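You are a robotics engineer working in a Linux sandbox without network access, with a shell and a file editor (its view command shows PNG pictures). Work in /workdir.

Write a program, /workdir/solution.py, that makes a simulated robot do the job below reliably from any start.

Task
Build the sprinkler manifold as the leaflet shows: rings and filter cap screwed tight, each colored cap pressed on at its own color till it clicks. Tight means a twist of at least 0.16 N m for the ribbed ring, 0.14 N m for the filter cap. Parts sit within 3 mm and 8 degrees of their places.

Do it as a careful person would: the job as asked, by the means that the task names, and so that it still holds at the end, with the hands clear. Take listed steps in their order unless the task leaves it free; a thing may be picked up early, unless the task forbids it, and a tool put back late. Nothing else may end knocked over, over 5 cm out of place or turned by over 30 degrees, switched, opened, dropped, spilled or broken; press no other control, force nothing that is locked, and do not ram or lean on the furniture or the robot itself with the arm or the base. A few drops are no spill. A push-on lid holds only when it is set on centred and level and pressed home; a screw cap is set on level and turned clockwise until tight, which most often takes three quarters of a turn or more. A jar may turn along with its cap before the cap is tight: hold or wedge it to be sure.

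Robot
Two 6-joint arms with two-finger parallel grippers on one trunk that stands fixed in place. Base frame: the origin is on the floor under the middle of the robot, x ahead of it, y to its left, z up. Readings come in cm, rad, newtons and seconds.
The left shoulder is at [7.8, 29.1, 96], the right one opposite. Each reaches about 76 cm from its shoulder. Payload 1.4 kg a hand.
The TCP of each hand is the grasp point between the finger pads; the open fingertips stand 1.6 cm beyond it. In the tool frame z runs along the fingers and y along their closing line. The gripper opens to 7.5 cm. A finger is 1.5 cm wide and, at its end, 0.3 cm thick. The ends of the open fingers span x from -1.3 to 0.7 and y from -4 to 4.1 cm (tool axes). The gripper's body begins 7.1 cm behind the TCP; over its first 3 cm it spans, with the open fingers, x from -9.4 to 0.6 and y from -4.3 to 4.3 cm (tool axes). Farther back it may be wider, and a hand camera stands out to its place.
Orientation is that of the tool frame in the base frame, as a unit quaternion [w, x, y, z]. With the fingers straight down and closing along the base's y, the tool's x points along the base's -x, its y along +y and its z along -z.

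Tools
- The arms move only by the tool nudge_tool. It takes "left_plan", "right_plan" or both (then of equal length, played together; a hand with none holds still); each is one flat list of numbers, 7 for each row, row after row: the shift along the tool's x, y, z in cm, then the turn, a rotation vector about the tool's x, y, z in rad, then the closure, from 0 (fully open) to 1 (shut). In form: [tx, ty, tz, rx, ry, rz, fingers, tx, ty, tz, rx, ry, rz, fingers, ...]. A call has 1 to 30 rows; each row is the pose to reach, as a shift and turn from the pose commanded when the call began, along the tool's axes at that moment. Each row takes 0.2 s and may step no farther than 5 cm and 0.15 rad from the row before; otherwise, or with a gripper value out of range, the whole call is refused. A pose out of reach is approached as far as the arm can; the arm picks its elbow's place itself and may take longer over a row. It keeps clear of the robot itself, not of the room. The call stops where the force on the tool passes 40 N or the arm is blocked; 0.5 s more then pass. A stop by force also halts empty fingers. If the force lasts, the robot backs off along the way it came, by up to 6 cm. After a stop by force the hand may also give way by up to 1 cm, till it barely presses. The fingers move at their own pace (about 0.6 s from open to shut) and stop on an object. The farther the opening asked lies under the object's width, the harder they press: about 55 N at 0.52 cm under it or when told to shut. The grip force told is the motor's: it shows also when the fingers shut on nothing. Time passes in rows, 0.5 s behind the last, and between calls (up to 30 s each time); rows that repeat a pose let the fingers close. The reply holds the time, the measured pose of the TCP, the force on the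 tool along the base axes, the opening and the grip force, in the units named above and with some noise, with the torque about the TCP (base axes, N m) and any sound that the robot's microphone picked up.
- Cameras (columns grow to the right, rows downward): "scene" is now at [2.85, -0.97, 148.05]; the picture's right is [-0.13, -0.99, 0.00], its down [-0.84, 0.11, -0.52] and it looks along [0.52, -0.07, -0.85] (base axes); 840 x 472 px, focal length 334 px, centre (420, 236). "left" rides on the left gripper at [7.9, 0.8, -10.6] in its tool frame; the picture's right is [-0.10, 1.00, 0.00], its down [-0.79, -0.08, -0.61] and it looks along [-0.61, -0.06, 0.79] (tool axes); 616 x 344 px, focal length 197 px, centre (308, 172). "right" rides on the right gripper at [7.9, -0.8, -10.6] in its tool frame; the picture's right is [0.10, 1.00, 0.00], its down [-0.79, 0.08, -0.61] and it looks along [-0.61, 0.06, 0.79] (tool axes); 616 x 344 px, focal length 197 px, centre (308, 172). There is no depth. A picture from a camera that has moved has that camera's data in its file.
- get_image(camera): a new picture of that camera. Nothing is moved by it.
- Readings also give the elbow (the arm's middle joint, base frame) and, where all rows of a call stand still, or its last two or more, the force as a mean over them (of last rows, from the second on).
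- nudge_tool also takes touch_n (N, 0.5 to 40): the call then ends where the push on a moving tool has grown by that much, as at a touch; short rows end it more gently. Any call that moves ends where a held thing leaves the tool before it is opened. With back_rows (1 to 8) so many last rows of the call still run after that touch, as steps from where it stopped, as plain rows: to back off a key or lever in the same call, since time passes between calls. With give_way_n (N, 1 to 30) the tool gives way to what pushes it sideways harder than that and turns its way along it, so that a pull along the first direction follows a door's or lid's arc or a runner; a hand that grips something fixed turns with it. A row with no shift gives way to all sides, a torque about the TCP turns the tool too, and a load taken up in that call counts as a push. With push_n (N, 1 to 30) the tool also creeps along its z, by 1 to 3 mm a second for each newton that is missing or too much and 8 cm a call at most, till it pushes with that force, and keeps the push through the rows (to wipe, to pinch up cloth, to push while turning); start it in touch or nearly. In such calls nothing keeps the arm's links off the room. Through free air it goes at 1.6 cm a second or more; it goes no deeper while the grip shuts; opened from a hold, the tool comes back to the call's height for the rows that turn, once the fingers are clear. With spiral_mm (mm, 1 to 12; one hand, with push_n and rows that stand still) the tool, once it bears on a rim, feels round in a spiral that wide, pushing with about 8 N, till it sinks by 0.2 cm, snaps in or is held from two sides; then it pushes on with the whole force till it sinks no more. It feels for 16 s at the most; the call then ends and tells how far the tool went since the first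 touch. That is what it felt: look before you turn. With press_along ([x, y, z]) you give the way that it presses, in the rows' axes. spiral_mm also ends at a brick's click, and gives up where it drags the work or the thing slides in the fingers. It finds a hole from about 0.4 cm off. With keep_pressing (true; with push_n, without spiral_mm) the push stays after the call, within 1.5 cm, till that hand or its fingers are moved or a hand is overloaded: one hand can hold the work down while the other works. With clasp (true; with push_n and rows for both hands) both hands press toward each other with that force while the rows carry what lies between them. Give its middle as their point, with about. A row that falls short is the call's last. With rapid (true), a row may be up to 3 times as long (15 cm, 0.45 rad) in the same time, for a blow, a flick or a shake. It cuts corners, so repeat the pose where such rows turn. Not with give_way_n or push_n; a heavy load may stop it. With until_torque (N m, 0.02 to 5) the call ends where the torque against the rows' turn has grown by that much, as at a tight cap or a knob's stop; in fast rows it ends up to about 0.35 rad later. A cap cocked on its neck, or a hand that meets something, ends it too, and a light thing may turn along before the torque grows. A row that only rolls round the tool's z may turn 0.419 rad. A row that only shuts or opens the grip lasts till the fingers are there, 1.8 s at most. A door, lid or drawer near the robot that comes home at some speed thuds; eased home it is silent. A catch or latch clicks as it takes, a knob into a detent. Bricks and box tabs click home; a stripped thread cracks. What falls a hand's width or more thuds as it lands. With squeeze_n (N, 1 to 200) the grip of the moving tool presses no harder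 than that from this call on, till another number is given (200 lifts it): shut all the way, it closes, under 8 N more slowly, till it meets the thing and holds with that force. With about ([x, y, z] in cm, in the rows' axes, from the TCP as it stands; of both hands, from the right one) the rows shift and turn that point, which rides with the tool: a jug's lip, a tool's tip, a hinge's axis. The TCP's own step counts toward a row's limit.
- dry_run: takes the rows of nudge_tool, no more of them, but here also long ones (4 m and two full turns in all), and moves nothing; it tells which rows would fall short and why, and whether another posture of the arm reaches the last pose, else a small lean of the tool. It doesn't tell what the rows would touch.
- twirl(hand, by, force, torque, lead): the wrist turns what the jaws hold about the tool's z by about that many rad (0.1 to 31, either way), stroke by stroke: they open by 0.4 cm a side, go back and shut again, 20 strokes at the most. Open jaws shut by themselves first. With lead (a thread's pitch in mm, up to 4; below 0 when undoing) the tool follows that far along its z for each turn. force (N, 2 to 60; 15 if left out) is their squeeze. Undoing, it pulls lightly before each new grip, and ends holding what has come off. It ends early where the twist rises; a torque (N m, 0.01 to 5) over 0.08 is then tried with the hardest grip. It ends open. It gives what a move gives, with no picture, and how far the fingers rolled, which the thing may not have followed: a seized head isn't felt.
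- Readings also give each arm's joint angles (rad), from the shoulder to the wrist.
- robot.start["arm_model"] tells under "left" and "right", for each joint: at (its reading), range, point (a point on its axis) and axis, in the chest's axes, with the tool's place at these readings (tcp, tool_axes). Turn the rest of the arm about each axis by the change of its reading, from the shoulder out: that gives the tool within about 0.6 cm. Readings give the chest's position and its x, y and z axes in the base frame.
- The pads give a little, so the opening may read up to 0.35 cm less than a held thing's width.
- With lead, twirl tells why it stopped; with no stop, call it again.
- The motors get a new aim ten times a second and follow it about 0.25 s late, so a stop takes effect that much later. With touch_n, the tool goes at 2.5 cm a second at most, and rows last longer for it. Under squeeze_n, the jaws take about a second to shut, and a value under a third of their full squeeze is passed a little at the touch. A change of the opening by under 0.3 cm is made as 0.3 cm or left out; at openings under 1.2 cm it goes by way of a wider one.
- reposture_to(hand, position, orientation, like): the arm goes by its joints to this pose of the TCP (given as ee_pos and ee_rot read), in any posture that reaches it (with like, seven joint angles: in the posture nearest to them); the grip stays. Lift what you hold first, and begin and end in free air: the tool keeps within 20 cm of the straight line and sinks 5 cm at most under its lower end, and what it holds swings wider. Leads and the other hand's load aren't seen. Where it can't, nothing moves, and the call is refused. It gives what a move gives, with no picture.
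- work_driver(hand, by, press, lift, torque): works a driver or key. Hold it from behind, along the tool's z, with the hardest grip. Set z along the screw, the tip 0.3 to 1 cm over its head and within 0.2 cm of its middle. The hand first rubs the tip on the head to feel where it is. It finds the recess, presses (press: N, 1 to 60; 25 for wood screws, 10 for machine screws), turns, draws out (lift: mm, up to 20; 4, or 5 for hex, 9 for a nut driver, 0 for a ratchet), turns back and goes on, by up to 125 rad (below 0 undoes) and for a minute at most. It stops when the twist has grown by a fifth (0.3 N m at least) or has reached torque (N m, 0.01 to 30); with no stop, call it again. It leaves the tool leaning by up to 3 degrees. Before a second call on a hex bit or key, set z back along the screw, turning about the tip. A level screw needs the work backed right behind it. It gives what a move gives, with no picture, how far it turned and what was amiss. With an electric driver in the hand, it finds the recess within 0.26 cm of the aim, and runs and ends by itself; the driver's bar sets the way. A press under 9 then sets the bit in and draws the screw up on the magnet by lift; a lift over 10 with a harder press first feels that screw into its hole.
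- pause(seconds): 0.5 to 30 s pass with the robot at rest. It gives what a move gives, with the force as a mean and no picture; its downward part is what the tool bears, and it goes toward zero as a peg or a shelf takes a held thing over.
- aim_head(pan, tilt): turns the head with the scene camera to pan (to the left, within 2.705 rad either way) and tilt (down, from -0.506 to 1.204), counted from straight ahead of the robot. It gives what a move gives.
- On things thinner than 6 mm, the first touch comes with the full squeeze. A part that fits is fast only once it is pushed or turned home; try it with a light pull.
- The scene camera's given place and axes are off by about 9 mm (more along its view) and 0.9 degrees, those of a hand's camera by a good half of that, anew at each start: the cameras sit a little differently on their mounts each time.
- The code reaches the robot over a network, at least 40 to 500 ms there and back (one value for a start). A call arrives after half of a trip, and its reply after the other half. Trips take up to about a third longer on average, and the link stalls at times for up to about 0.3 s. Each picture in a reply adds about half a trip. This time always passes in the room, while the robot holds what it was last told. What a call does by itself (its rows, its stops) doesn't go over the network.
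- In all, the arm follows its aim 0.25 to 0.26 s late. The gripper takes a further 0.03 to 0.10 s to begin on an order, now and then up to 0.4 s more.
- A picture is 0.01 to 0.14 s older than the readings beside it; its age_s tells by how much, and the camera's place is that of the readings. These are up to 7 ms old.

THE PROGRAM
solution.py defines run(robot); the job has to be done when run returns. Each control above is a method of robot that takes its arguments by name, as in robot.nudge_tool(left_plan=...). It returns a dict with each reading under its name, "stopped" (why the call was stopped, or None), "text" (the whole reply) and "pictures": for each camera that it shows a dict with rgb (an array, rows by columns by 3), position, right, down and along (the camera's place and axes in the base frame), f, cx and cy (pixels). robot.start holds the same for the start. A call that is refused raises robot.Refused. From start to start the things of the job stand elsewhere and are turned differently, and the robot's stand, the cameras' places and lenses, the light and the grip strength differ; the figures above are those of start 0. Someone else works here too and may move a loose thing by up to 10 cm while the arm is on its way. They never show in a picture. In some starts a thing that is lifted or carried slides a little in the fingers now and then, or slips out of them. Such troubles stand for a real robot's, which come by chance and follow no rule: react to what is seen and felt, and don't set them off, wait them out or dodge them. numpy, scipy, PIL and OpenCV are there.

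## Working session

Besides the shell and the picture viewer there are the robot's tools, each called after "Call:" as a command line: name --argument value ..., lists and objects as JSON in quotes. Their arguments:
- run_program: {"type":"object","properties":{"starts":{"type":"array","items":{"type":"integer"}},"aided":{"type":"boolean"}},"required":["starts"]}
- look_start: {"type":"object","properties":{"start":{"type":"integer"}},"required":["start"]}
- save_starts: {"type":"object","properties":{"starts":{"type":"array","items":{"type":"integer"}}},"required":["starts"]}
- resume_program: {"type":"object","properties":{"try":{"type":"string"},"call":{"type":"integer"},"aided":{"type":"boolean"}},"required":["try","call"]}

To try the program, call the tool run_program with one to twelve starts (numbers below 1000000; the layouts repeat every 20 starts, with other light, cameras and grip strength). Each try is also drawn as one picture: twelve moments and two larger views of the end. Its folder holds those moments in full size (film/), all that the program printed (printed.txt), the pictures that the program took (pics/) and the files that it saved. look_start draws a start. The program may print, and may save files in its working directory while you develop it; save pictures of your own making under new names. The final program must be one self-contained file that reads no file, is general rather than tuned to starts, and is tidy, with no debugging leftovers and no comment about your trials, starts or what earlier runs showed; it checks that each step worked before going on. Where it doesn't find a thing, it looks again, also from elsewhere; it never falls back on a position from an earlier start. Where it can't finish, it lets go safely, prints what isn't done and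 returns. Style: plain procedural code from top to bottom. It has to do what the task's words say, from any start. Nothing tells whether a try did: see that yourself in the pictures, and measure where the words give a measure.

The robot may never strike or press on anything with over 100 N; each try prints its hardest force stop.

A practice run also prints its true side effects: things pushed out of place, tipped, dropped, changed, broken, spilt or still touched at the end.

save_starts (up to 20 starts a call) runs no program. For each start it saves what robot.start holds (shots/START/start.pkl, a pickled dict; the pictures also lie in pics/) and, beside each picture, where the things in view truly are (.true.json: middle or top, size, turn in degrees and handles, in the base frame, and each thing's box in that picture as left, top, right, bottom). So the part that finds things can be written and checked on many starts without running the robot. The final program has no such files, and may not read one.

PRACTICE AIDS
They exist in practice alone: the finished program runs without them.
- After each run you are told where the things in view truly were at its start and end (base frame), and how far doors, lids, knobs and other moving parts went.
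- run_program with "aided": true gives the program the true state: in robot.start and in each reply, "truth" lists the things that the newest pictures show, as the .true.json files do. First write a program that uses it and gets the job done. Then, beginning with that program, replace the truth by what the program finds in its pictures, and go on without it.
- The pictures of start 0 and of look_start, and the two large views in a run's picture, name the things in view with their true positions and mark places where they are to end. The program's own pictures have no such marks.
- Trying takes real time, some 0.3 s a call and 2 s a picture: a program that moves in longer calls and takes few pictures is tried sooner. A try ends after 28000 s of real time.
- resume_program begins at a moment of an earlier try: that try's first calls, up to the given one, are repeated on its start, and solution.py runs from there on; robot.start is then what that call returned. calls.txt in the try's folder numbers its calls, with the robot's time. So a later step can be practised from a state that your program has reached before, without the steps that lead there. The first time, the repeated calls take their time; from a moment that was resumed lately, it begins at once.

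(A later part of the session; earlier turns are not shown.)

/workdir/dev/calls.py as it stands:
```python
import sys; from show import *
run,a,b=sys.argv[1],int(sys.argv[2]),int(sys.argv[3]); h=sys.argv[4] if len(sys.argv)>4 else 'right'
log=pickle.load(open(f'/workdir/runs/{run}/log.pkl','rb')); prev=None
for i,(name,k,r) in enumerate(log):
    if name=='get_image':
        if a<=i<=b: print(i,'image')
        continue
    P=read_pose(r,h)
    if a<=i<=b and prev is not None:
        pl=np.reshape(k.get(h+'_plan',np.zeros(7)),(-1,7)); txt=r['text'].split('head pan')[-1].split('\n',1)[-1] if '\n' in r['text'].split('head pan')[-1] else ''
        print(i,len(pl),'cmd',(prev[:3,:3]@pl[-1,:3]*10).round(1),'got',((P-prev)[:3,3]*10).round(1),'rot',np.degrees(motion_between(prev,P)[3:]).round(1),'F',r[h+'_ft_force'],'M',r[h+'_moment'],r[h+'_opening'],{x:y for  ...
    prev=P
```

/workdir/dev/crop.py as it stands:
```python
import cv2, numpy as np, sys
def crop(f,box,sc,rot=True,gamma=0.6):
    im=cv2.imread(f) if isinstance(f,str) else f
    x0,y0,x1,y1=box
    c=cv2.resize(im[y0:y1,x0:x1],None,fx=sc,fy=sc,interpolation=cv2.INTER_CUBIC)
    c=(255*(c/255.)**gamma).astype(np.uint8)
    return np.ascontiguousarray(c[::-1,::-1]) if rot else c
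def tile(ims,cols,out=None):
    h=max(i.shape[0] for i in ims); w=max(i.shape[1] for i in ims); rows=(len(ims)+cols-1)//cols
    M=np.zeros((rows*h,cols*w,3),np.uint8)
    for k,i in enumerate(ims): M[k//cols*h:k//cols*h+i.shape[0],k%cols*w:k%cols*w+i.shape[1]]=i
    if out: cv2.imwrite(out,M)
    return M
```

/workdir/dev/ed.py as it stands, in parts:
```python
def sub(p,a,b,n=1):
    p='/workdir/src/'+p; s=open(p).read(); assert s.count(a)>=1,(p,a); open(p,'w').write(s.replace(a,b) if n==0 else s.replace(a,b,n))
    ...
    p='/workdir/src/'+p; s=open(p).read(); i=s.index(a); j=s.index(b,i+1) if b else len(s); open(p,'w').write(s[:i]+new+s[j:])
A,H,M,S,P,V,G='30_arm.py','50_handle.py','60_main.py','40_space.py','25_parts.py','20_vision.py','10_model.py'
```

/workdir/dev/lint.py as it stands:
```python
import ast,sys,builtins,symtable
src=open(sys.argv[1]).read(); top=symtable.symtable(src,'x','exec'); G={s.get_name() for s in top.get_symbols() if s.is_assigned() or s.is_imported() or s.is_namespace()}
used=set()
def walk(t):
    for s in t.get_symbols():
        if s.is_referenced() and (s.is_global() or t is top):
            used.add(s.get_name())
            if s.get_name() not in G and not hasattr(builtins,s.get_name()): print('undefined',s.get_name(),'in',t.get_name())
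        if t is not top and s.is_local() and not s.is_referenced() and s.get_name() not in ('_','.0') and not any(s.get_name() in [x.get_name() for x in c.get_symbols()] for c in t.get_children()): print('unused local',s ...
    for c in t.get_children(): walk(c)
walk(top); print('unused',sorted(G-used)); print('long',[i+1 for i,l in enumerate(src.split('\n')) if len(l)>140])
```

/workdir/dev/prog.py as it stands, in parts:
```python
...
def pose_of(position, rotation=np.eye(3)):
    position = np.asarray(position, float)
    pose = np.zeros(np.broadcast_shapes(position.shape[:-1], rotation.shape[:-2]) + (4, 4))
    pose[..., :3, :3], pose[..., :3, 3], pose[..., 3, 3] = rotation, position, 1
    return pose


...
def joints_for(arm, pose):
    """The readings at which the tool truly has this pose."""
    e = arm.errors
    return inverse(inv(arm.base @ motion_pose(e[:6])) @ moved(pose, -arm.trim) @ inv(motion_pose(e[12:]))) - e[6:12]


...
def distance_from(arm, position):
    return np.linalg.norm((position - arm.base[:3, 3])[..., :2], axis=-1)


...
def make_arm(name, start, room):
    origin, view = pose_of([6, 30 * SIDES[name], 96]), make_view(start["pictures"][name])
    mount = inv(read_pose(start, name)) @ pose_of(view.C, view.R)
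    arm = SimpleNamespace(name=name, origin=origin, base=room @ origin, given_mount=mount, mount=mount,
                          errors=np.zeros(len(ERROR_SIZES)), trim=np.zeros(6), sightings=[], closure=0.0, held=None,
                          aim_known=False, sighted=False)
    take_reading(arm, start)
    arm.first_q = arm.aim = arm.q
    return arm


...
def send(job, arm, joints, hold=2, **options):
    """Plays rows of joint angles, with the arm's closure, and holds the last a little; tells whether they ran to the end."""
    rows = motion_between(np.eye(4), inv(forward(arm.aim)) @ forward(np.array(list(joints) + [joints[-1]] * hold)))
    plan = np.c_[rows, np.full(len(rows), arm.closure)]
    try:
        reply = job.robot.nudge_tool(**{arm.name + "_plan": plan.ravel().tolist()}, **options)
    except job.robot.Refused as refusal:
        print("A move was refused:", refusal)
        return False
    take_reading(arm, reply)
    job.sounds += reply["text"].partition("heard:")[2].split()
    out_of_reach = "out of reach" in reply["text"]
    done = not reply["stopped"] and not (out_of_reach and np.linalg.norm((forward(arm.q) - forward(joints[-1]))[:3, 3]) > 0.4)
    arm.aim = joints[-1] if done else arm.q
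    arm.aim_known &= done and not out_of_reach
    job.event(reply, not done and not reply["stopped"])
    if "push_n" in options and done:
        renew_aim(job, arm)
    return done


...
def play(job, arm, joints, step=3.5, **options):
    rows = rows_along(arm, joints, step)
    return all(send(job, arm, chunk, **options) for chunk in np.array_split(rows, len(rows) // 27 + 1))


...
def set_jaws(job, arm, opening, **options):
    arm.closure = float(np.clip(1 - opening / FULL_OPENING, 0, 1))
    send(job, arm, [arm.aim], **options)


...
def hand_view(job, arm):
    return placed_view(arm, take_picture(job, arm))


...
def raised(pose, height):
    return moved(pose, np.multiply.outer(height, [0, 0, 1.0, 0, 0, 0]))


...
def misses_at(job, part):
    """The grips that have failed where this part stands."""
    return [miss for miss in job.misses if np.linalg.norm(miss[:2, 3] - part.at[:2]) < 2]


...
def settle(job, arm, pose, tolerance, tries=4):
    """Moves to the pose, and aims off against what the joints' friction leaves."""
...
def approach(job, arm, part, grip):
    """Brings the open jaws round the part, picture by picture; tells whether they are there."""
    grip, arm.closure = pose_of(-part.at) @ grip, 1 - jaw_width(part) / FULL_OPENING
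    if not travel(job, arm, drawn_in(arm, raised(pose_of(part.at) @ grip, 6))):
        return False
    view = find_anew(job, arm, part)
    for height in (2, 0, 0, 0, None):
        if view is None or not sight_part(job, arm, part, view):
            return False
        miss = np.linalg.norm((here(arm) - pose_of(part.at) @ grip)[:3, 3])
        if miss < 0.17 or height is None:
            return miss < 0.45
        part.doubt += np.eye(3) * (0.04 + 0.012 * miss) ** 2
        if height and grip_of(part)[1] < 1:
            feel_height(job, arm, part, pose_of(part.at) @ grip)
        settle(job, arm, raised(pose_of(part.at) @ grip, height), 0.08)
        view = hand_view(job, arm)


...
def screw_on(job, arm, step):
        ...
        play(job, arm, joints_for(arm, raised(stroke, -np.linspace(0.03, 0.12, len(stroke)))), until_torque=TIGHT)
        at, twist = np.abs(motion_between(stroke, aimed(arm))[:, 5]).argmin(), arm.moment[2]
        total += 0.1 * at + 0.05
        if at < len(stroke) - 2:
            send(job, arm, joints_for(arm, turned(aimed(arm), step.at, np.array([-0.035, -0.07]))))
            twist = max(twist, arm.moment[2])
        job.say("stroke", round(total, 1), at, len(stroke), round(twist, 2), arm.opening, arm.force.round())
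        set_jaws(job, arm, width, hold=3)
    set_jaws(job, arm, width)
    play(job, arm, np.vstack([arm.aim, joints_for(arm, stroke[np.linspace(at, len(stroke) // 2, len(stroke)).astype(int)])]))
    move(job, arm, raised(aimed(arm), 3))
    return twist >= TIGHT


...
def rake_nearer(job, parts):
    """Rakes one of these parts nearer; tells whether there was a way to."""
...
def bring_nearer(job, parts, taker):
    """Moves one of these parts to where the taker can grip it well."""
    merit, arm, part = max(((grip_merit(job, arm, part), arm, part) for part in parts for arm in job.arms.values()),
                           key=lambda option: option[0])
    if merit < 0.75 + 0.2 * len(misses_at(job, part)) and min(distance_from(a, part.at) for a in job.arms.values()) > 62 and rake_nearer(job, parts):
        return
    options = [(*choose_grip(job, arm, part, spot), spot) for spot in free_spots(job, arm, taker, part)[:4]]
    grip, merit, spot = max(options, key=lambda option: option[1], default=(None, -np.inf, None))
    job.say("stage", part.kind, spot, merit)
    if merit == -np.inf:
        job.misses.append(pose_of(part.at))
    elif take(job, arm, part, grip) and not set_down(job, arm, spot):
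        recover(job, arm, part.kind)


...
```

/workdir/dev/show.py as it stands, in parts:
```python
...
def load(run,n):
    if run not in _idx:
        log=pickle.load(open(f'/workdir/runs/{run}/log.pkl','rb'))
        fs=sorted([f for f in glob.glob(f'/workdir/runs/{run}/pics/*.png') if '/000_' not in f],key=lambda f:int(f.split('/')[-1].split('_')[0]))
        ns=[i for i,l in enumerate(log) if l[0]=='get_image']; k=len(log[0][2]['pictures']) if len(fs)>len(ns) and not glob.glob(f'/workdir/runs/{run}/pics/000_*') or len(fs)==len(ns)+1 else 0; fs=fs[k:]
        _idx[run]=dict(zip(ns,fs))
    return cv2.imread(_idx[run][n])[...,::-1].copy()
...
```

```bash
cd /workdir/dev && python3 calls.py 050_start203 42 60 left 100 | cut -c1-230; python3 - <<'E'
from show import *
import pickle
N=pickle.load(open('/workdir/runs/050_start203/notes.pkl','rb'))
ims=[]
for d in N:
    if d['tag']=='table' and d['kind']=='screen':
        print(d['n'],d['tool'][:3,3],d['tool'][:3,2],d['tool'][:3,1],d['opening'])
        ims.append(load('050_start203',d['n'])[::-1,::-1,::-1])
cv2.imwrite('/tmp/a.png',np.vstack([np.hstack(ims[0:2]),np.hstack([ims[3],ims[4]])]))
E
```

```text
42 image
43 1 cmd [0. 0. 0.] got [-0.1  0.   0. ] rot [0. 0. 0.] F [0.6, 0.7, -0.7] M [-0.03, 0.01, -0.01] 5.28  
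44 1 cmd [0. 0. 0.] got [ 0.1 -0.1  0. ] rot [0. 0. 0.] F [0.7, 0.0, 0.4] M [0.0, 0.02, -0.04] 5.28  
45 17 cmd [ 435.  -146.9  -60.5] got [ 436.8 -146.6  -59.3] rot [ 21.8 -24.7 -47.3] F [-3.3, -0.6, -0.3] M [-0.01, 0.03, -0.03] 4.07  
46 16 cmd [  42.9 -382.4 -126.3] got [  42.6 -381.7 -125. ] rot [ -4.6 -19.4 -27.7] F [-0.9, 0.7, 0.8] M [0.01, 0.01, -0.04] 4.07  
47 image
48 7 cmd [  2.2   6.4 -40.8] got [  1.7   4.4 -34.8] rot [-0.3  0.2 -0.3] F [-5.6, 3.1, 13.4] M [0.42, 1.71, 0.07] 4.07  
49 3 cmd [ 0.6  1.1 -2.5] got [-0.2 -0.5 -0.5] rot [-0.2  0.1 -0.3] F [-2.8, -0.1, 15.0] M [0.63, 2.09, 0.14] 4.07  
50 3 cmd [ 0.3  0.6 -0. ] got [0. 0. 0.] rot [0. 0. 0.] F [-2.0, -0.9, 14.8] M [0.61, 2.07, 0.12] 4.07  
51 3 cmd [ 0.1  0.2 -0. ] got [0. 0. 0.] rot [0. 0. 0.] F [-3.4, -0.1, 15.0] M [0.65, 2.06, 0.12] 4.07  
52 image
53 5 cmd [  1.   -0.9 -20.3] got [-1.  -2.9 -1.2] rot [-0.4  1.  -1. ] F [0.3, -0.9, 9.8] M [0.33, 1.1, -0.09] 4.07  stops so far: 1
stopped in row 5 (left hand): the arm was blocked (hand on something outside)
54 image
55 5 cmd [  3.9   6.5 -28.8] got [-0.9 -1.2 -1.8] rot [-0.1  0.5 -0.4] F [3.8, -1.5, 13.7] M [0.65, 2.0, -0.1] 4.07  stops so far: 2
stopped in row 5 (left hand): the arm was blocked (hand on something outside)
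56 image
57 5 cmd [  4.3   7.8 -27.6] got [-0.3 -0.7  1. ] rot [-0.3 -0.2 -0.3] F [3.8, -2.9, 12.8] M [0.62, 1.93, -0.06] 4.07  stops so far: 3, the hardest at 47 N
stopped in row 5 (left hand): the force on the tool passed its 
58 image
59 17 cmd [-46.6 385.4 159.7] got [-49.8 388.1 154.9] rot [ 6.2 19.  29.7] F [3.8, 0.7, 0.4] M [0.0, 0.06, -0.01] 4.07  stops so far: 3, the hardest at 47 N
60 17 cmd [-432.9  138.3   67.6] got [-435.2  137.2   66. ] rot [-20.   24.3  48. ] F [-0.6, 0.1, -0.3] M [0.02, 0.0, -0.02] 4.07  stops so far: 3, the hardest at 47 N
47 [15.7  14.39  8.44] [ 0.78 -0.21 -0.58] [0.26 0.97 0.  ] 4.07
52 [15.78 14.84  5.  ] [ 0.78 -0.22 -0.59] [ 0.27  0.96 -0.01] 4.07
54 [15.72 14.49  5.13] [ 0.77 -0.24 -0.6 ] [ 0.29  0.96 -0.02] 4.07
56 [15.67 14.4   4.93] [ 0.76 -0.25 -0.6 ] [ 0.29  0.96 -0.02] 4.07
58 [15.63 14.35  5.12] [ 0.76 -0.25 -0.6 ] [ 0.3   0.95 -0.03] 4.07
74 [15.48 14.68  8.27] [ 0.76 -0.2  -0.62] [0.26 0.97 0.01] 4.07
76 [16.05 14.98  4.25] [ 0.76 -0.19 -0.62] [0.25 0.97 0.01] 4.07
79 [16.04 15.06  2.25] [ 0.75 -0.19 -0.63] [0.26 0.97 0.01] 4.07
```

View /tmp/a.png

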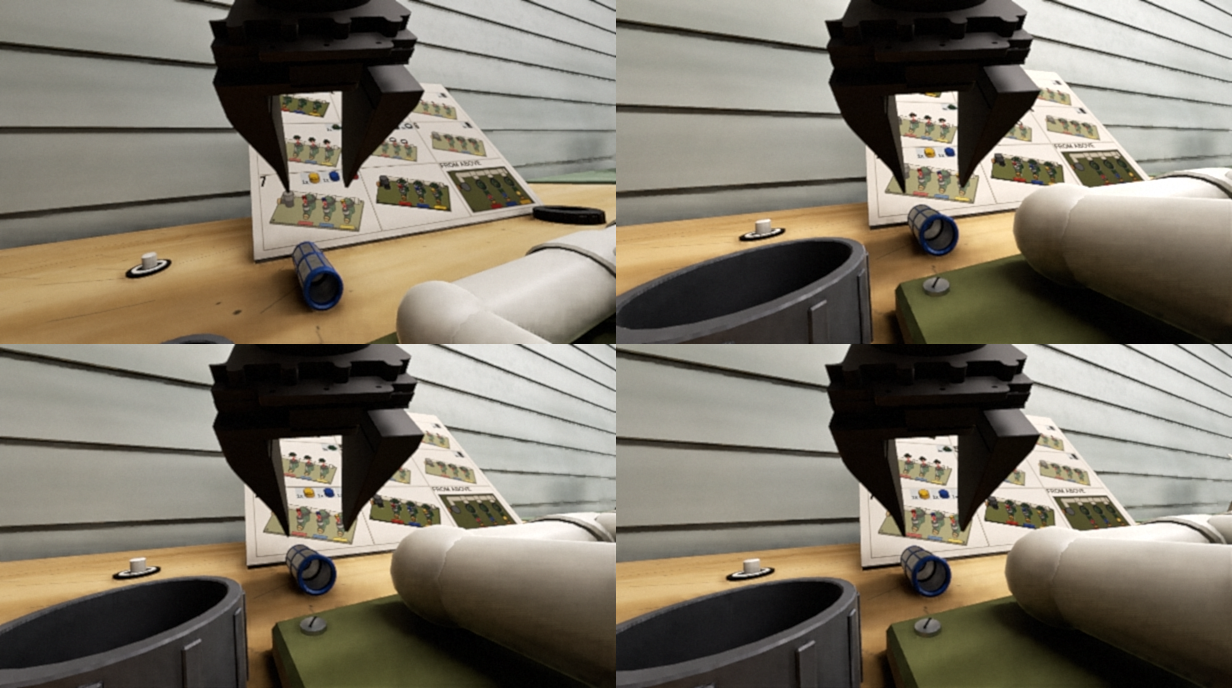

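```bash
cd /workdir/dev && python3 - <<'E'
from ed import *
H='50_handle.py'; A='30_arm.py'; M='60_main.py'
sub(A,"""    arm.aim = joints[-1] if done else arm.q
""","""    arm.aim, arm.stopped = joints[-1] if done else arm.q, bool(reply["stopped"])
""")
sub(A,"aim_known=False, sighted=False)","aim_known=False, sighted=False, stopped=False)")
sub(H,"""        settle(job, arm, raised(pose_of(part.at) @ grip, height), 0.08)
        view = hand_view(job, arm)
""","""        settle(job, arm, raised(pose_of(part.at) @ grip, height), 0.08)
        view = None if arm.stopped else hand_view(job, arm)
""")
sub(H,"""    set_jaws(job, arm, width)
    play(job, arm, np.vstack([arm.aim, joints_for(arm, stroke[np.linspace""","""    set_jaws(job, arm, width)
    play(job, arm, np.vstack([arm.aim, joints_for(arm, stroke[np.linspace""")
sub(M,"""    if merit < 0.75 + 0.2 * len(misses_at(job, part)) and min(distance_from(a, part.at) for a in job.arms.values()) > 62 and rake_nearer(job, parts):
""","""    far = min(distance_from(other, part.at) for other in job.arms.values()) > 62
    if far and merit < 0.75 + 0.2 * len(misses_at(job, part)) and rake_nearer(job, parts):
""")
E
cd /workdir && python3 build.py exp/full.py && python3 dev/lint.py dev/prog.py | grep -v "unused local"; cat release.py
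```

```text
unused ['SLATE', 'run']
long [1108, 1502]
"""python3 release.py: joins src/*.py without the development hooks into solution.py"""
import glob,re
s=''.join(open(f).read() for f in sorted(glob.glob('/workdir/src/*.py')))
out=[l for l in s.split('\n') if not re.match(r'\s*job\.(note\(|say\(|event\(|room, )',l)]
s='\n'.join(out).rstrip()+'\n'
compile(s,'solution.py','exec')
open('/workdir/solution.py','w').write(s)
print(len(out),'lines; long:',[i+1 for i,l in enumerate(out) if len(l)>140])
```

Call:
run_program --starts '[400,401,402,403,404,405,406,407,408,409,410,411]'

```text
start 400: the program ran to its end; ended at 1858 s after 1130 calls; force stops 0; side effects: none; picture: runs/051_start400/film.png
truly, at the start (base frame, cm): valve diaphragm middle [48.3, 21.3, 74.8], turned 151.0 degrees; valve spring middle [35.2, 12.6, 74.8], turned 22.0 degrees; valve bonnet middle [35.8, -0.4, 75.3], turned 65.0 degrees; solenoid coil middle [34.4, -10.7, 75.5], turned 156.0 degrees; valve diaphragm middle [49.3, 14.0, 74.8], turned -108.0 degrees; valve spring middle [66.4, -21.6, 74.8], turned 136.0 degrees; valve bonnet middle [77.0, 25.1, 75.3], turned -143.0 degrees; solenoid coil middle [40.4, -51.7, 75.5], turned 127.0 degrees; valve diaphragm middle [58.6, 28.9, 74.8], turned -154.0 degrees; valve spring middle [38.8, -25.1, 74.8], turned -170.0 degrees; valve bonnet middle [77.0, 13.8, 75.3], turned 40.0 degrees; solenoid coil middle [57.9, -39.8, 75.5], turned -153.0 degrees; filter screen middle [64.8, 15.5, 76.8], turned 4.0 degrees; ribbed ring middle [42.7, -42.1, 74.7], turned 164.0 degrees; red zone cap middle [34.3, -25.2, 74.7], turned -141.0 degrees; ribbed ring middle [57.5, -51.6, 74.7], turned -29.0 degrees
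truly, at the end (base frame, cm): valve bonnet middle [54.0, -10.0, 80.9], turned 43.0 degrees; solenoid coil middle [48.0, -18.8, 80.3], turned 139.0 degrees; valve bonnet middle [54.0, -18.7, 80.9], turned 150.0 degrees; solenoid coil middle [48.0, -9.9, 80.3], turned -179.0 degrees; valve bonnet middle [54.0, -27.5, 80.9], turned -29.0 degrees; solenoid coil middle [48.0, -27.4, 80.3], turned -138.0 degrees; ribbed ring middle [54.0, -10.0, 80.2], turned -159.0 degrees; red zone cap middle [48.0, -10.0, 82.6], turned -126.0 degrees; ribbed ring middle [54.0, -18.7, 80.2], turned 4.0 degrees; blue zone cap middle [48.0, -18.7, 82.6], turned -86.0 degrees; ribbed ring middle [54.0, -27.4, 80.1], turned 112.0 degrees; yellow zone cap middle [48.0, -27.4, 82.6], turned -2.0 degrees; filter cap middle [54.0, -1.0, 80.8], turned -127.0 degrees
The manifold is built.
wall 1568 cpu 53 t 1858.1

start 401: the program ran to its end; ended at 1933 s after 1221 calls; force stops 0; side effects: none; picture: runs/051_start401/film.png
truly, at the start (base frame, cm): valve diaphragm middle [63.1, 9.0, 74.8], turned 147.0 degrees; valve spring middle [37.8, 7.9, 74.8], turned -148.0 degrees; valve bonnet middle [45.5, 23.2, 75.3], turned -24.0 degrees; solenoid coil middle [34.9, -43.4, 75.5], turned -77.0 degrees; valve diaphragm middle [39.5, -21.8, 74.8], turned -54.0 degrees; valve spring middle [57.3, 6.5, 74.8], turned 19.0 degrees; valve bonnet middle [36.1, -9.3, 75.3], turned -140.0 degrees; solenoid coil middle [61.1, -58.7, 75.5], turned -134.0 degrees; valve diaphragm middle [53.8, 29.3, 74.8], turned -167.0 degrees; valve spring middle [66.5, -9.4, 74.8], turned -119.0 degrees; valve bonnet middle [48.7, 11.7, 75.3], turned -26.0 degrees; solenoid coil middle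 [44.5, -50.6, 75.5], turned -133.0 degrees; filter screen middle [52.9, 4.2, 76.8], turned -10.0 degrees; ribbed ring middle [46.4, -42.2, 74.7], turned 47.0 degrees; red zone cap middle [37.5, -37.8, 74.7], turned 7.0 degrees; ribbed ring middle [54.4, -51.2, 74.7], turned 109.0 degrees
truly, at the end (base frame, cm): valve bonnet middle [54.0, -32.4, 80.9], turned -104.0 degrees; solenoid coil middle [48.1, -15.0, 80.3], turned -33.0 degrees; valve bonnet middle [53.9, -15.0, 80.9], turned -157.0 degrees; solenoid coil middle [48.0, -32.4, 80.3], turned -110.0 degrees; valve bonnet middle [54.0, -23.7, 80.9], turned -60.0 degrees; solenoid coil middle [47.9, -23.7, 80.3], turned -97.0 degrees; filter screen middle [54.1, -6.0, 79.0], turned -30.0 degrees; ribbed ring middle [54.0, -15.0, 80.1], turned 53.0 degrees; red zone cap middle [48.0, -15.0, 82.6], turned 38.0 degrees; ribbed ring middle [54.0, -23.7, 80.2], turned 144.0 degrees; blue zone cap middle [48.0, -23.7, 82.6], turned 87.0 degrees; ribbed ring middle [54.0, -32.4, 80.2], turned -167.0 degrees; yellow zone cap middle [48.0, -32.4, 82.6], turned -48.0 degrees; filter cap middle [54.0, -6.0, 80.8], turned -112.0 degrees
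The manifold is built.
wall 1668 cpu 62 t 1933.0

start 402: the program ran to its end; ended at 2078 s after 1319 calls; force stops 0; side effects: none; picture: runs/051_start402/film.png
truly, at the start (base frame, cm): valve diaphragm middle [40.6, -3.2, 74.8], turned -132.0 degrees; valve spring middle [49.5, 14.4, 74.8], turned 177.0 degrees; valve bonnet middle [47.3, 41.6, 75.3], turned -176.0 degrees; solenoid coil middle [49.9, -45.6, 75.5], turned 178.0 degrees; valve diaphragm middle [69.1, 22.4, 74.8], turned -139.0 degrees; valve spring middle [48.3, 20.7, 74.8], turned -114.0 degrees; valve bonnet middle [56.6, 35.8, 75.3], turned -112.0 degrees; solenoid coil middle [58.2, -45.0, 75.5], turned -78.0 degrees; valve diaphragm middle [57.3, 15.6, 74.8], turned -119.0 degrees; valve spring middle [73.3, -24.6, 74.8], turned 145.0 degrees; valve bonnet middle [44.9, 30.2, 75.3], turned 15.0 degrees; solenoid coil middle [75.2, -47.1, 75.5], turned -22.0 degrees; filter screen middle [69.0, 15.1, 76.8], turned 3.0 degrees; ribbed ring middle [43.1, -37.9, 74.7], turned -109.0 degrees; red zone cap middle [43.9, -26.5, 74.7], turned -12.0 degrees; ribbed ring middle [57.3, -36.9, 74.7], turned -91.0 degrees
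truly, at the end (base frame, cm): valve bonnet middle [59.0, -5.0, 80.9], turned 138.0 degrees; solenoid coil middle [53.0, -13.7, 80.3], turned -145.0 degrees; valve bonnet middle [59.0, -22.4, 80.9], turned 173.0 degrees; solenoid coil middle [53.0, -5.1, 80.3], turned -31.0 degrees; valve bonnet middle [59.0, -13.8, 80.9], turned -92.0 degrees; solenoid coil middle [53.0, -22.3, 80.3], turned -4.0 degrees; ribbed ring middle [59.0, -13.7, 80.1], turned -120.0 degrees; red zone cap middle [53.0, -5.0, 82.6], turned 8.0 degrees; ribbed ring middle [59.0, -5.0, 80.2], turned -64.0 degrees; blue zone cap middle [53.0, -13.7, 82.6], turned 0.0 degrees; ribbed ring middle [59.0, -22.4, 80.2], turned 21.0 degrees; yellow zone cap middle [53.0, -22.4, 82.6], turned -94.0 degrees; filter cap middle [59.0, 4.0, 80.8], turned -151.0 degrees
The manifold is built.
wall 1832 cpu 53 t 2077.8

start 403: the program ran to its end; ended at 2484 s after 1292 calls; force stops 0; side effects: none; picture: runs/051_start403/film.png
truly, at the start (base frame, cm): valve diaphragm middle [37.5, 5.1, 74.8], turned -114.0 degrees; valve spring middle [31.7, 5.0, 74.8], turned -53.0 degrees; valve bonnet middle [33.9, 13.7, 75.3], turned 163.0 degrees; solenoid coil middle [32.3, -45.8, 75.5], turned 41.0 degrees; valve diaphragm middle [32.4, -11.2, 74.8], turned 54.0 degrees; valve spring middle [30.8, -19.1, 74.8], turned -88.0 degrees; valve bonnet middle [55.4, 27.2, 75.3], turned 150.0 degrees; solenoid coil middle [39.9, -52.7, 75.5], turned -86.0 degrees; valve diaphragm middle [74.4, 8.9, 74.8], turned 23.0 degrees; valve spring middle [27.3, -34.2, 74.8], turned 167.0 degrees; valve bonnet middle [53.1, 15.7, 75.3], turned -16.0 degrees; solenoid coil middle [54.4, -48.8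, 75.5], turned 50.0 degrees; filter screen middle [60.7, -5.1, 76.8], turned -86.0 degrees; ribbed ring middle [43.6, -43.4, 74.7], turned -26.0 degrees; red zone cap middle [33.7, -29.9, 74.7], turned 52.0 degrees; ribbed ring middle [59.2, -40.1, 74.7], turned 68.0 degrees
truly, at the end (base frame, cm): valve bonnet middle [49.0, -15.0, 80.9], turned 126.0 degrees; solenoid coil middle [42.9, -23.7, 80.3], turned 83.0 degrees; valve bonnet middle [48.9, -32.4, 80.9], turned 52.0 degrees; solenoid coil middle [43.0, -15.1, 80.3], turned -30.0 degrees; valve bonnet middle [49.0, -23.7, 80.9], turned -91.0 degrees; solenoid coil middle [43.0, -32.4, 80.3], turned 69.0 degrees; filter screen middle [49.0, -5.9, 79.0], turned -81.0 degrees; ribbed ring middle [49.0, -15.0, 80.2], turned 10.0 degrees; red zone cap middle [43.0, -15.0, 82.6], turned 50.0 degrees; ribbed ring middle [49.0, -23.7, 80.2], turned 91.0 degrees; blue zone cap middle [43.0, -23.7, 82.6], turned -65.0 degrees; ribbed ring middle [49.0, -32.4, 80.1], turned -26.0 degrees; yellow zone cap middle [43.0, -32.4, 82.6], turned -77.0 degrees; filter cap middle [49.0, -6.0, 80.8], turned -22.0 degrees
The manifold is built.
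wall 2020 cpu 61 t 2483.3

start 404: the program ran to its end; ended at 1813 s after 1119 calls; force stops 0; side effects: none; picture: runs/051_start404/film.png
truly, at the start (base frame, cm): valve diaphragm middle [39.3, 8.5, 74.8], turned 76.0 degrees; valve spring middle [47.7, -4.9, 74.8], turned 128.0 degrees; valve bonnet middle [40.4, -1.5, 75.3], turned -106.0 degrees; solenoid coil middle [38.9, -44.1, 75.5], turned 8.0 degrees; valve diaphragm middle [47.1, 6.2, 74.8], turned 47.0 degrees; valve spring middle [67.8, -7.3, 74.8], turned 94.0 degrees; valve bonnet middle [36.9, -19.6, 75.3], turned -83.0 degrees; solenoid coil middle [60.2, -71.4, 75.5], turned -30.0 degrees; valve diaphragm middle [54.4, 8.8, 74.8], turned -175.0 degrees; valve spring middle [44.9, -49.7, 74.8], turned -174.0 degrees; valve bonnet middle [60.0, 16.5, 75.3], turned -37.0 degrees; solenoid coil middle [67.1, -50.3, 75.5], turned -118.0 degrees; filter screen middle [36.6, -8.4, 76.8], turned -101.0 degrees; ribbed ring middle [40.4, -55.4, 74.7], turned 80.0 degrees; red zone cap middle [36.2, -27.7, 74.7], turned -23.0 degrees; ribbed ring middle [50.2, -60.8, 74.7], turned -144.0 degrees
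truly, at the end (base frame, cm): valve bonnet middle [54.0, -25.0, 80.9], turned -141.0 degrees; solenoid coil middle [48.0, -25.1, 80.3], turned 39.0 degrees; valve bonnet middle [54.0, -33.7, 80.9], turned -107.0 degrees; solenoid coil middle [47.9, -42.4, 80.3], turned -7.0 degrees; valve bonnet middle [53.9, -42.4, 80.9], turned -132.0 degrees; solenoid coil middle [47.9, -33.7, 80.3], turned -109.0 degrees; filter screen middle [54.0, -16.0, 79.0], turned -119.0 degrees; ribbed ring middle [54.0, -25.0, 80.2], turned 123.0 degrees; red zone cap middle [48.0, -25.0, 82.6], turned -19.0 degrees; ribbed ring middle [54.0, -33.7, 80.2], turned -113.0 degrees; blue zone cap middle [48.0, -33.7, 82.6], turned 59.0 degrees; ribbed ring middle [54.0, -42.4, 80.2], turned -78.0 degrees; yellow zone cap middle [48.0, -42.4, 82.6], turned 12.0 degrees; filter cap middle [54.0, -16.0, 80.8], turned 27.0 degrees
The manifold is built.
wall 1596 cpu 50 t 1812.4

start 405: the program ran to its end; ended at 1903 s after 1122 calls; force stops 0; side effects: none; picture: runs/051_start405/film.png
truly, at the start (base frame, cm): valve diaphragm middle [38.3, -3.8, 74.8], turned 83.0 degrees; valve spring middle [36.6, 13.1, 74.8], turned 179.0 degrees; valve bonnet middle [76.6, 15.4, 75.3], turned -75.0 degrees; solenoid coil middle [42.5, -52.1, 75.5], turned 175.0 degrees; valve diaphragm middle [60.5, 20.5, 74.8], turned -15.0 degrees; valve spring middle [38.6, 5.4, 74.8], turned -142.0 degrees; valve bonnet middle [52.1, 19.3, 75.3], turned 20.0 degrees; solenoid coil middle [38.0, -15.7, 75.5], turned -63.0 degrees; valve diaphragm middle [67.7, 12.5, 74.8], turned 106.0 degrees; valve spring middle [37.8, -10.1, 74.8], turned -17.0 degrees; valve bonnet middle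 [66.7, 5.0, 75.3], turned -174.0 degrees; solenoid coil middle [73.6, -40.9, 75.5], turned 48.0 degrees; filter screen middle [40.5, 22.7, 76.8], turned 35.0 degrees; ribbed ring middle [41.1, -43.7, 74.7], turned -89.0 degrees; red zone cap middle [49.7, -37.6, 74.7], turned 33.0 degrees; ribbed ring middle [51.3, -50.1, 74.7], turned 81.0 degrees
truly, at the end (base frame, cm): valve bonnet middle [54.1, -27.4, 80.9], turned -158.0 degrees; solenoid coil middle [48.0, -10.0, 80.3], turned -127.0 degrees; valve bonnet middle [54.1, -10.0, 80.9], turned -26.0 degrees; solenoid coil middle [48.0, -18.7, 80.3], turned -72.0 degrees; valve bonnet middle [54.0, -18.6, 80.9], turned 148.0 degrees; solenoid coil middle [48.0, -27.4, 80.3], turned 58.0 degrees; ribbed ring middle [54.0, -10.0, 80.1], turned -85.0 degrees; red zone cap middle [48.0, -10.0, 82.6], turned 68.0 degrees; ribbed ring middle [54.0, -18.7, 80.1], turned 87.0 degrees; blue zone cap middle [48.0, -18.7, 82.6], turned -152.0 degrees; ribbed ring middle [54.0, -27.4, 80.1], turned 97.0 degrees; yellow zone cap middle [48.0, -27.4, 82.6], turned -150.0 degrees; filter cap middle [54.0, -1.0, 80.8], turned 140.0 degrees
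The manifold is built.
wall 1607 cpu 54 t 1902.4

start 406: the program ran to its end; ended at 1856 s after 1107 calls; force stops 0; side effects: none; picture: runs/051_start406/film.png
truly, at the start (base frame, cm): valve diaphragm middle [57.3, 10.1, 74.8], turned -133.0 degrees; valve spring middle [34.2, -15.9, 74.8], turned 110.0 degrees; valve bonnet middle [35.4, 8.6, 75.3], turned 61.0 degrees; solenoid coil middle [48.4, -52.9, 75.5], turned -19.0 degrees; valve diaphragm middle [60.3, -16.3, 74.8], turned 82.0 degrees; valve spring middle [34.0, -4.0, 74.8], turned 18.0 degrees; valve bonnet middle [36.9, 32.1, 75.3], turned 64.0 degrees; solenoid coil middle [64.1, -46.0, 75.5], turned -13.0 degrees; valve diaphragm middle [30.9, 19.1, 74.8], turned 85.0 degrees; valve spring middle [27.7, -44.1, 74.8], turned -4.0 degrees; valve bonnet middle [47.8, 24.4, 75.3], turned 46.0 degrees; solenoid coil middle [56.2, -44.1, 75.5], turned -76.0 degrees; filter screen middle [58.8, 31.4, 76.8], turned -50.0 degrees; ribbed ring middle [38.7, -43.3, 74.7], turned -84.0 degrees; red zone cap middle [32.4, -26.7, 74.7], turned 47.0 degrees; ribbed ring middle [51.6, -35.4, 74.7], turned 85.0 degrees
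truly, at the end (base frame, cm): valve bonnet middle [49.0, -10.0, 80.9], turned 26.0 degrees; solenoid coil middle [43.0, -10.0, 80.3], turned 38.0 degrees; valve bonnet middle [49.0, -18.7, 80.9], turned -6.0 degrees; solenoid coil middle [43.0, -27.5, 80.3], turned 5.0 degrees; valve bonnet middle [49.0, -27.5, 80.9], turned -25.0 degrees; solenoid coil middle [43.0, -18.8, 80.3], turned -42.0 degrees; ribbed ring middle [49.0, -10.0, 80.2], turned -59.0 degrees; red zone cap middle [43.0, -10.0, 82.6], turned 64.0 degrees; ribbed ring middle [49.0, -18.7, 80.2], turned 150.0 degrees; blue zone cap middle [43.0, -18.7, 82.6], turned 8.0 degrees; ribbed ring middle [49.0, -27.4, 80.1], turned -130.0 degrees; yellow zone cap middle [43.0, -27.4, 82.6], turned -178.0 degrees; filter cap middle [49.0, -1.0, 80.8], turned 117.0 degrees
The manifold is built.
wall 1591 cpu 55 t 1855.2

start 407: the program ran to its end; ended at 2522 s after 1357 calls; force stops 0; side effects: none; picture: runs/051_start407/film.png
truly, at the start (base frame, cm): valve diaphragm middle [34.6, -25.5, 74.8], turned 84.0 degrees; valve spring middle [65.6, -18.7, 74.8], turned 25.0 degrees; valve bonnet middle [58.3, 21.2, 75.3], turned 111.0 degrees; solenoid coil middle [42.9, -50.6, 75.5], turned 71.0 degrees; valve diaphragm middle [56.7, 12.5, 74.8], turned 100.0 degrees; valve spring middle [41.7, 2.4, 74.8], turned -98.0 degrees; valve bonnet middle [63.2, 5.5, 75.3], turned 152.0 degrees; solenoid coil middle [57.6, -63.0, 75.5], turned -128.0 degrees; valve diaphragm middle [35.4, -1.2, 74.8], turned 98.0 degrees; valve spring middle [48.2, -55.0, 74.8], turned 174.0 degrees; valve bonnet middle [42.4, 10.4, 75.3], turned -64.0 degrees; solenoid coil middle [53.8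, -54.5, 75.5], turned -172.0 degrees; filter screen middle [35.6, -12.2, 76.8], turned 89.0 degrees; ribbed ring middle [42.0, -42.4, 74.7], turned -82.0 degrees; red zone cap middle [37.6, -36.1, 74.7], turned -27.0 degrees; ribbed ring middle [55.7, -45.0, 74.7], turned -179.0 degrees
truly, at the end (base frame, cm): valve bonnet middle [54.0, -23.7, 80.9], turned 2.0 degrees; solenoid coil middle [48.0, -15.0, 80.3], turned 119.0 degrees; valve bonnet middle [53.9, -32.4, 80.9], turned 83.0 degrees; solenoid coil middle [48.1, -32.4, 80.3], turned -99.0 degrees; valve bonnet middle [54.1, -15.1, 80.9], turned -89.0 degrees; solenoid coil middle [48.0, -23.7, 80.3], turned -136.0 degrees; ribbed ring middle [54.0, -15.0, 80.1], turned -63.0 degrees; red zone cap middle [48.0, -15.0, 82.6], turned 1.0 degrees; ribbed ring middle [54.0, -23.7, 80.2], turned -155.0 degrees; blue zone cap middle [48.0, -23.7, 82.6], turned 82.0 degrees; ribbed ring middle [54.0, -32.4, 80.1], turned -44.0 degrees; yellow zone cap middle [48.0, -32.4, 82.6], turned -137.0 degrees; filter cap middle [54.0, -6.0, 80.8], turned -141.0 degrees
The manifold is built.
wall 1946 cpu 71 t 2521.6

start 408: the program ran to its end; ended at 2504 s after 1323 calls; force stops 0; side effects: none; picture: runs/051_start408/film.png
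truly, at the start (base frame, cm): valve diaphragm middle [30.3, 10.3, 74.8], turned 147.0 degrees; valve spring middle [32.5, 0.6, 74.8], turned -28.0 degrees; valve bonnet middle [51.0, 4.7, 75.3], turned 119.0 degrees; solenoid coil middle [29.4, -53.5, 75.5], turned 142.0 degrees; valve diaphragm middle [65.8, 8.4, 74.8], turned 154.0 degrees; valve spring middle [60.6, -21.6, 74.8], turned 73.0 degrees; valve bonnet middle [63.6, -4.9, 75.3], turned 6.0 degrees; solenoid coil middle [32.6, -59.6, 75.5], turned 168.0 degrees; valve diaphragm middle [45.1, 24.0, 74.8], turned 60.0 degrees; valve spring middle [33.7, -7.6, 74.8], turned 96.0 degrees; valve bonnet middle [31.3, 27.0, 75.3], turned -35.0 degrees; solenoid coil middle [66.0, -47.8, 75.5], turned 26.0 degrees; filter screen middle [56.2, 26.6, 76.8], turned 85.0 degrees; ribbed ring middle [38.2, -45.5, 74.7], turned -108.0 degrees; red zone cap middle [34.3, -34.1, 74.7], turned -175.0 degrees; ribbed ring middle [52.2, -44.7, 74.7], turned 85.0 degrees
truly, at the end (base frame, cm): valve bonnet middle [49.0, -15.0, 80.9], turned 99.0 degrees; solenoid coil middle [43.1, -15.0, 80.3], turned -153.0 degrees; valve bonnet middle [48.9, -32.4, 80.9], turned -17.0 degrees; solenoid coil middle [43.0, -23.7, 80.3], turned -135.0 degrees; valve bonnet middle [48.9, -23.7, 80.9], turned -105.0 degrees; solenoid coil middle [43.0, -32.4, 80.3], turned 38.0 degrees; ribbed ring middle [49.0, -15.0, 80.2], turned -74.0 degrees; red zone cap middle [43.0, -15.0, 82.6], turned -119.0 degrees; ribbed ring middle [49.0, -32.4, 80.1], turned 70.0 degrees; blue zone cap middle [43.0, -23.7, 82.6], turned -107.0 degrees; ribbed ring middle [49.0, -23.7, 80.1], turned -53.0 degrees; yellow zone cap middle [43.0, -32.4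, 82.6], turned 3.0 degrees; filter cap middle [49.0, -6.0, 80.8], turned 47.0 degrees
The manifold is built.
wall 2083 cpu 55 t 2502.9

start 409: the program ran to its end; ended at 2210 s after 1358 calls; force stops 0; side effects: none; picture: runs/051_start409/film.png
truly, at the start (base frame, cm): valve diaphragm middle [72.0, -11.5, 74.8], turned -97.0 degrees; valve spring middle [72.9, -19.3, 74.8], turned 48.0 degrees; valve bonnet middle [40.2, -14.9, 75.3], turned -127.0 degrees; solenoid coil middle [72.6, -25.4, 75.5], turned -21.0 degrees; valve diaphragm middle [45.2, 19.3, 74.8], turned 125.0 degrees; valve spring middle [40.6, -2.2, 74.8], turned 14.0 degrees; valve bonnet middle [44.5, 30.6, 75.3], turned 152.0 degrees; solenoid coil middle [71.7, -58.6, 75.5], turned -93.0 degrees; valve diaphragm middle [49.6, 10.0, 74.8], turned 128.0 degrees; valve spring middle [43.3, -25.7, 74.8], turned -75.0 degrees; valve bonnet middle [53.3, 18.7, 75.3], turned 133.0 degrees; solenoid coil middle [44.0, -54.8, 75.5], turned 115.0 degrees; filter screen middle [49.7, 4.2, 76.8], turned -15.0 degrees; ribbed ring middle [46.0, -44.2, 74.7], turned -92.0 degrees; red zone cap middle [38.3, -38.0, 74.7], turned -90.0 degrees; ribbed ring middle [54.2, -48.1, 74.7], turned -71.0 degrees
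truly, at the end (base frame, cm): valve bonnet middle [59.0, -15.0, 80.9], turned -135.0 degrees; solenoid coil middle [53.0, -15.0, 80.3], turned -7.0 degrees; valve bonnet middle [59.0, -23.7, 80.9], turned 76.0 degrees; solenoid coil middle [53.1, -32.4, 80.3], turned -79.0 degrees; valve bonnet middle [58.9, -32.4, 80.9], turned 59.0 degrees; solenoid coil middle [53.0, -23.7, 80.3], turned 156.0 degrees; ribbed ring middle [59.0, -23.7, 80.2], turned -85.0 degrees; red zone cap middle [53.0, -15.0, 82.6], turned -56.0 degrees; ribbed ring middle [59.0, -15.0, 80.2], turned -36.0 degrees; blue zone cap middle [53.0, -23.7, 82.6], turned -153.0 degrees; ribbed ring middle [59.0, -32.4, 80.1], turned -134.0 degrees; yellow zone cap middle [53.0, -32.4, 82.6], turned 21.0 degrees; filter cap middle [59.0, -6.0, 80.8], turned 45.0 degrees
The manifold is built.
wall 1861 cpu 83 t 2210.1

start 410: the program ran to its end; ended at 1889 s after 1137 calls; force stops 0; side effects: none; picture: runs/051_start410/film.png
truly, at the start (base frame, cm): valve diaphragm middle [35.5, 2.2, 74.8], turned 0.0 degrees; valve spring middle [40.2, -14.3, 74.8], turned -99.0 degrees; valve bonnet middle [41.6, 31.4, 75.3], turned 123.0 degrees; solenoid coil middle [55.9, -53.1, 75.5], turned -63.0 degrees; valve diaphragm middle [34.0, 10.8, 74.8], turned 90.0 degrees; valve spring middle [33.0, -17.4, 74.8], turned 52.0 degrees; valve bonnet middle [45.0, 17.1, 75.3], turned 88.0 degrees; solenoid coil middle [66.2, -47.0, 75.5], turned -14.0 degrees; valve diaphragm middle [59.2, 26.1, 74.8], turned -23.0 degrees; valve spring middle [69.1, -10.6, 74.8], turned -128.0 degrees; valve bonnet middle [76.1, 16.0, 75.3], turned -11.0 degrees; solenoid coil middle [34.7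, -32.1, 75.5], turned 16.0 degrees; filter screen middle [65.2, 16.6, 76.8], turned -89.0 degrees; ribbed ring middle [44.1, -39.9, 74.7], turned 113.0 degrees; red zone cap middle [37.4, -26.9, 74.7], turned 30.0 degrees; ribbed ring middle [54.4, -34.6, 74.7], turned -135.0 degrees
truly, at the end (base frame, cm): valve bonnet middle [53.9, -13.7, 80.9], turned 48.0 degrees; solenoid coil middle [48.0, -13.7, 80.3], turned -16.0 degrees; valve bonnet middle [54.0, -5.0, 80.9], turned 68.0 degrees; solenoid coil middle [48.0, -22.5, 80.3], turned 10.0 degrees; valve bonnet middle [53.9, -22.4, 80.9], turned -94.0 degrees; solenoid coil middle [48.0, -4.9, 80.3], turned 50.0 degrees; ribbed ring middle [54.0, -13.7, 80.1], turned 116.0 degrees; red zone cap middle [48.0, -5.0, 82.6], turned 54.0 degrees; ribbed ring middle [54.0, -5.0, 80.2], turned -104.0 degrees; blue zone cap middle [48.0, -13.7, 82.6], turned -52.0 degrees; ribbed ring middle [54.0, -22.4, 80.1], turned 130.0 degrees; yellow zone cap middle [48.0, -22.4, 82.6], turned -172.0 degrees; filter cap middle [54.0, 4.0, 80.8], turned 69.0 degrees
The manifold is built.
wall 1604 cpu 54 t 1888.5

start 411: the program ran to its end; ended at 1986 s after 1132 calls; force stops 0; side effects: none; picture: runs/051_start411/film.png
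truly, at the start (base frame, cm): valve diaphragm middle [59.3, 22.1, 74.8], turned -143.0 degrees; valve spring middle [29.3, -25.6, 74.8], turned -83.0 degrees; valve bonnet middle [31.6, -17.6, 75.3], turned 71.0 degrees; solenoid coil middle [56.3, -55.0, 75.5], turned -37.0 degrees; valve diaphragm middle [28.5, 15.4, 74.8], turned -104.0 degrees; valve spring middle [32.0, -11.4, 74.8], turned 167.0 degrees; valve bonnet middle [68.5, 15.1, 75.3], turned -99.0 degrees; solenoid coil middle [30.2, -60.4, 75.5], turned 136.0 degrees; valve diaphragm middle [51.1, 14.7, 74.8], turned -7.0 degrees; valve spring middle [37.9, 0.9, 74.8], turned 134.0 degrees; valve bonnet middle [60.1, 9.5, 75.3], turned -124.0 degrees; solenoid coil middle [63.1, -65.5, 75.5], turned -10.0 degrees; filter screen middle [44.2, 5.2, 76.8], turned 1.0 degrees; ribbed ring middle [37.4, -52.6, 74.7], turned -28.0 degrees; red zone cap middle [31.0, -45.1, 74.7], turned -168.0 degrees; ribbed ring middle [48.5, -52.0, 74.7], turned -85.0 degrees
truly, at the end (base frame, cm): valve bonnet middle [49.1, -20.0, 80.9], turned 49.0 degrees; solenoid coil middle [43.0, -28.7, 80.3], turned -8.0 degrees; valve bonnet middle [49.1, -37.4, 80.9], turned 161.0 degrees; solenoid coil middle [43.0, -20.1, 80.3], turned -156.0 degrees; valve bonnet middle [49.0, -28.7, 80.9], turned 167.0 degrees; solenoid coil middle [43.0, -37.5, 80.3], turned 23.0 degrees; ribbed ring middle [49.0, -28.7, 80.2], turned 11.0 degrees; red zone cap middle [43.0, -20.0, 82.6], turned -120.0 degrees; ribbed ring middle [49.0, -20.0, 80.1], turned -72.0 degrees; blue zone cap middle [43.0, -28.7, 82.6], turned 128.0 degrees; ribbed ring middle [49.0, -37.4, 80.1], turned -24.0 degrees; yellow zone cap middle [43.0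, -37.4, 82.6], turned -88.0 degrees; filter cap middle [49.0, -11.0, 80.8], turned -155.0 degrees
The manifold is built.
wall 1682 cpu 65 t 1985.8
```

```bash
cd /workdir && for r in runs/051_start4*; do b=$(basename $r); echo "$b rec=$(grep -c ' recover' $r/notes.txt) anew=$(grep -c ' anew' $r/notes.txt) exam=$(grep -c examined $r/notes.txt) turn=$(grep -c 'turn up' $r/notes.txt) rake=$(grep -c 'plan rake' $r/notes.txt) stage=$(grep -c ' stage' $r/notes.txt) sought=$(grep -c ' sought' $r/notes.txt) stops=$(grep '!!' $r/notes.txt | grep -cE 'blocked|passed its limit|left the|slid')"; done; grep -hE "recover|examined|turn up" runs/051_start4*/notes.txt | cut -c1-150 | head -40; grep -h '!!' runs/051_start4*/notes.txt | grep -vE "torque grew|it sank and|snap" | sed 's/^[0-9]* //; s/row [0-9]*//; s/[0-9.]\+/N/g' | cut -c1-130 | sort | uniq -c | sort -rn | head
```

```text
051_start400 rec=0 anew=1 exam=0 turn=0 rake=2 stage=5 sought=0 stops=0
051_start401 rec=3 anew=2 exam=4 turn=1 rake=1 stage=8 sought=0 stops=1
051_start402 rec=0 anew=7 exam=0 turn=0 rake=1 stage=6 sought=0 stops=0
051_start403 rec=1 anew=3 exam=3 turn=0 rake=1 stage=3 sought=0 stops=0
051_start404 rec=0 anew=3 exam=0 turn=0 rake=0 stage=6 sought=0 stops=0
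051_start405 rec=0 anew=1 exam=0 turn=0 rake=1 stage=6 sought=0 stops=0
051_start406 rec=1 anew=1 exam=1 turn=0 rake=0 stage=4 sought=0 stops=0
051_start407 rec=4 anew=1 exam=6 turn=2 rake=0 stage=8 sought=0 stops=0
051_start408 rec=0 anew=7 exam=0 turn=0 rake=0 stage=5 sought=0 stops=0
051_start409 rec=6 anew=6 exam=8 turn=4 rake=6 stage=4 sought=0 stops=0
051_start410 rec=0 anew=0 exam=0 turn=0 rake=1 stage=6 sought=0 stops=0
051_start411 rec=1 anew=1 exam=5 turn=0 rake=0 stage=6 sought=0 stops=0
296 recover 3.4 None
305 examined spring 2 [0. 0. 1.] 2.663889762221496 [1.86 1.9  2.66]
365 examined spring 2 [0. 1. 0.] 1.7823762953369582 [1.77 1.78 1.84]
365 turn up spring left -inf [-0.8 -0.8] [-6.26 58.29  1.91]
367 recover 7.48 None
375 examined spring 2 [0. 0. 1.] 1.8278688524590163 [1.63 1.66 1.83]
397 recover 1.6 None
408 examined spring 2 [0. 0. 1.] 1.8943395351322128 [1.55 1.64 1.89]
127 recover 2.33 None
137 examined diaphragm 3 [0. 0. 1.] 4.445116243961352 [1.52 1.55 4.45]
201 examined diaphragm 3 [0. 0. 1.] 4.320684635360891 [1.37 1.39 4.32]
237 examined diaphragm 3 [0. 0. 1.] 4.488469509353641 [1.81 1.83 4.49]
202 recover 2.4 None
210 examined diaphragm 3 [0. 0. 1.] 4.491264832728247 [1.93 1.95 4.49]
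332 recover 1.61 None
341 examined spring 1 [0. 0. 1.] 0.7617346660158006 [0.6  0.71 0.76]
377 examined spring 3 [0. 0. 1.] 3.6066666666666665 [2.58 2.63 3.61]
1135 recover 0.0 None
1143 examined blue cap 3 [ 0.  0. -1.] 3.76246138729892 [3.11 3.76 4.32]
1143 turn up blue cap left 0.37 [ 0.9 -0.6] [-8.2  32.94  2.01]
1172 recover 7.47 None
1182 examined blue cap 3 [0.26 0.97 0.  ] 3.0810475399016184 [3.2  3.25 3.41]
1182 turn up blue cap left 1.85 [-0.6  0.9] [-5.8  58.83  1.84]
1224 recover 7.47 None
1232 examined blue cap 3 [0. 0. 1.] 3.7413111764109837 [3.02 3.02 3.74]
1270 examined blue cap 3 [0. 0. 1.] 3.7814812854766857 [3.1  3.11 3.78]
100 recover 2.38 None
110 examined diaphragm 3 [0. 0. 1.] 4.4183024852923865 [0.93 0.95 4.42]
164 examined diaphragm 3 [0. 0. 1.] 4.4585611158716585 [1.26 1.26 4.46]
250 examined diaphragm 3 [-0.   -0.7  -0.71] 1.0736586148544314 [1.51 2.11 2.46]
250 turn up diaphragm left -inf [-0.8 -0.8] [-17.38  25.35   1.91]
252 recover 7.5 None
260 examined diaphragm 2 [-0.   -0.7  -0.71] 0.5104747042362358 [0.98 1.41 1.65]
260 turn up diaphragm left -inf [-0.8 -0.8] [-17.38  25.35   1.91]
262 recover 7.5 None
270 examined diaphragm 3 [-0.61  0.35 -0.71] 2.1583774984597466 [2.12 2.16 2.21]
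270 turn up diaphragm left -inf [-0.8 -0.8] [-17.38  25.35   1.91]
272 recover 7.5 None
292 examined diaphragm 3 [-0.61  0.35 -0.71] 1.6871080246849735 [1.75 2.46 2.61]
292 turn up diaphragm left -inf [-0.8 -0.8] [-17.38  25.35   1.91]
      1 !! False stopped in  (right hand): the arm was blocked (hand on something outside); the commanded pose is now the measured one 'st
      1 !! False None 'heard: thud'
```

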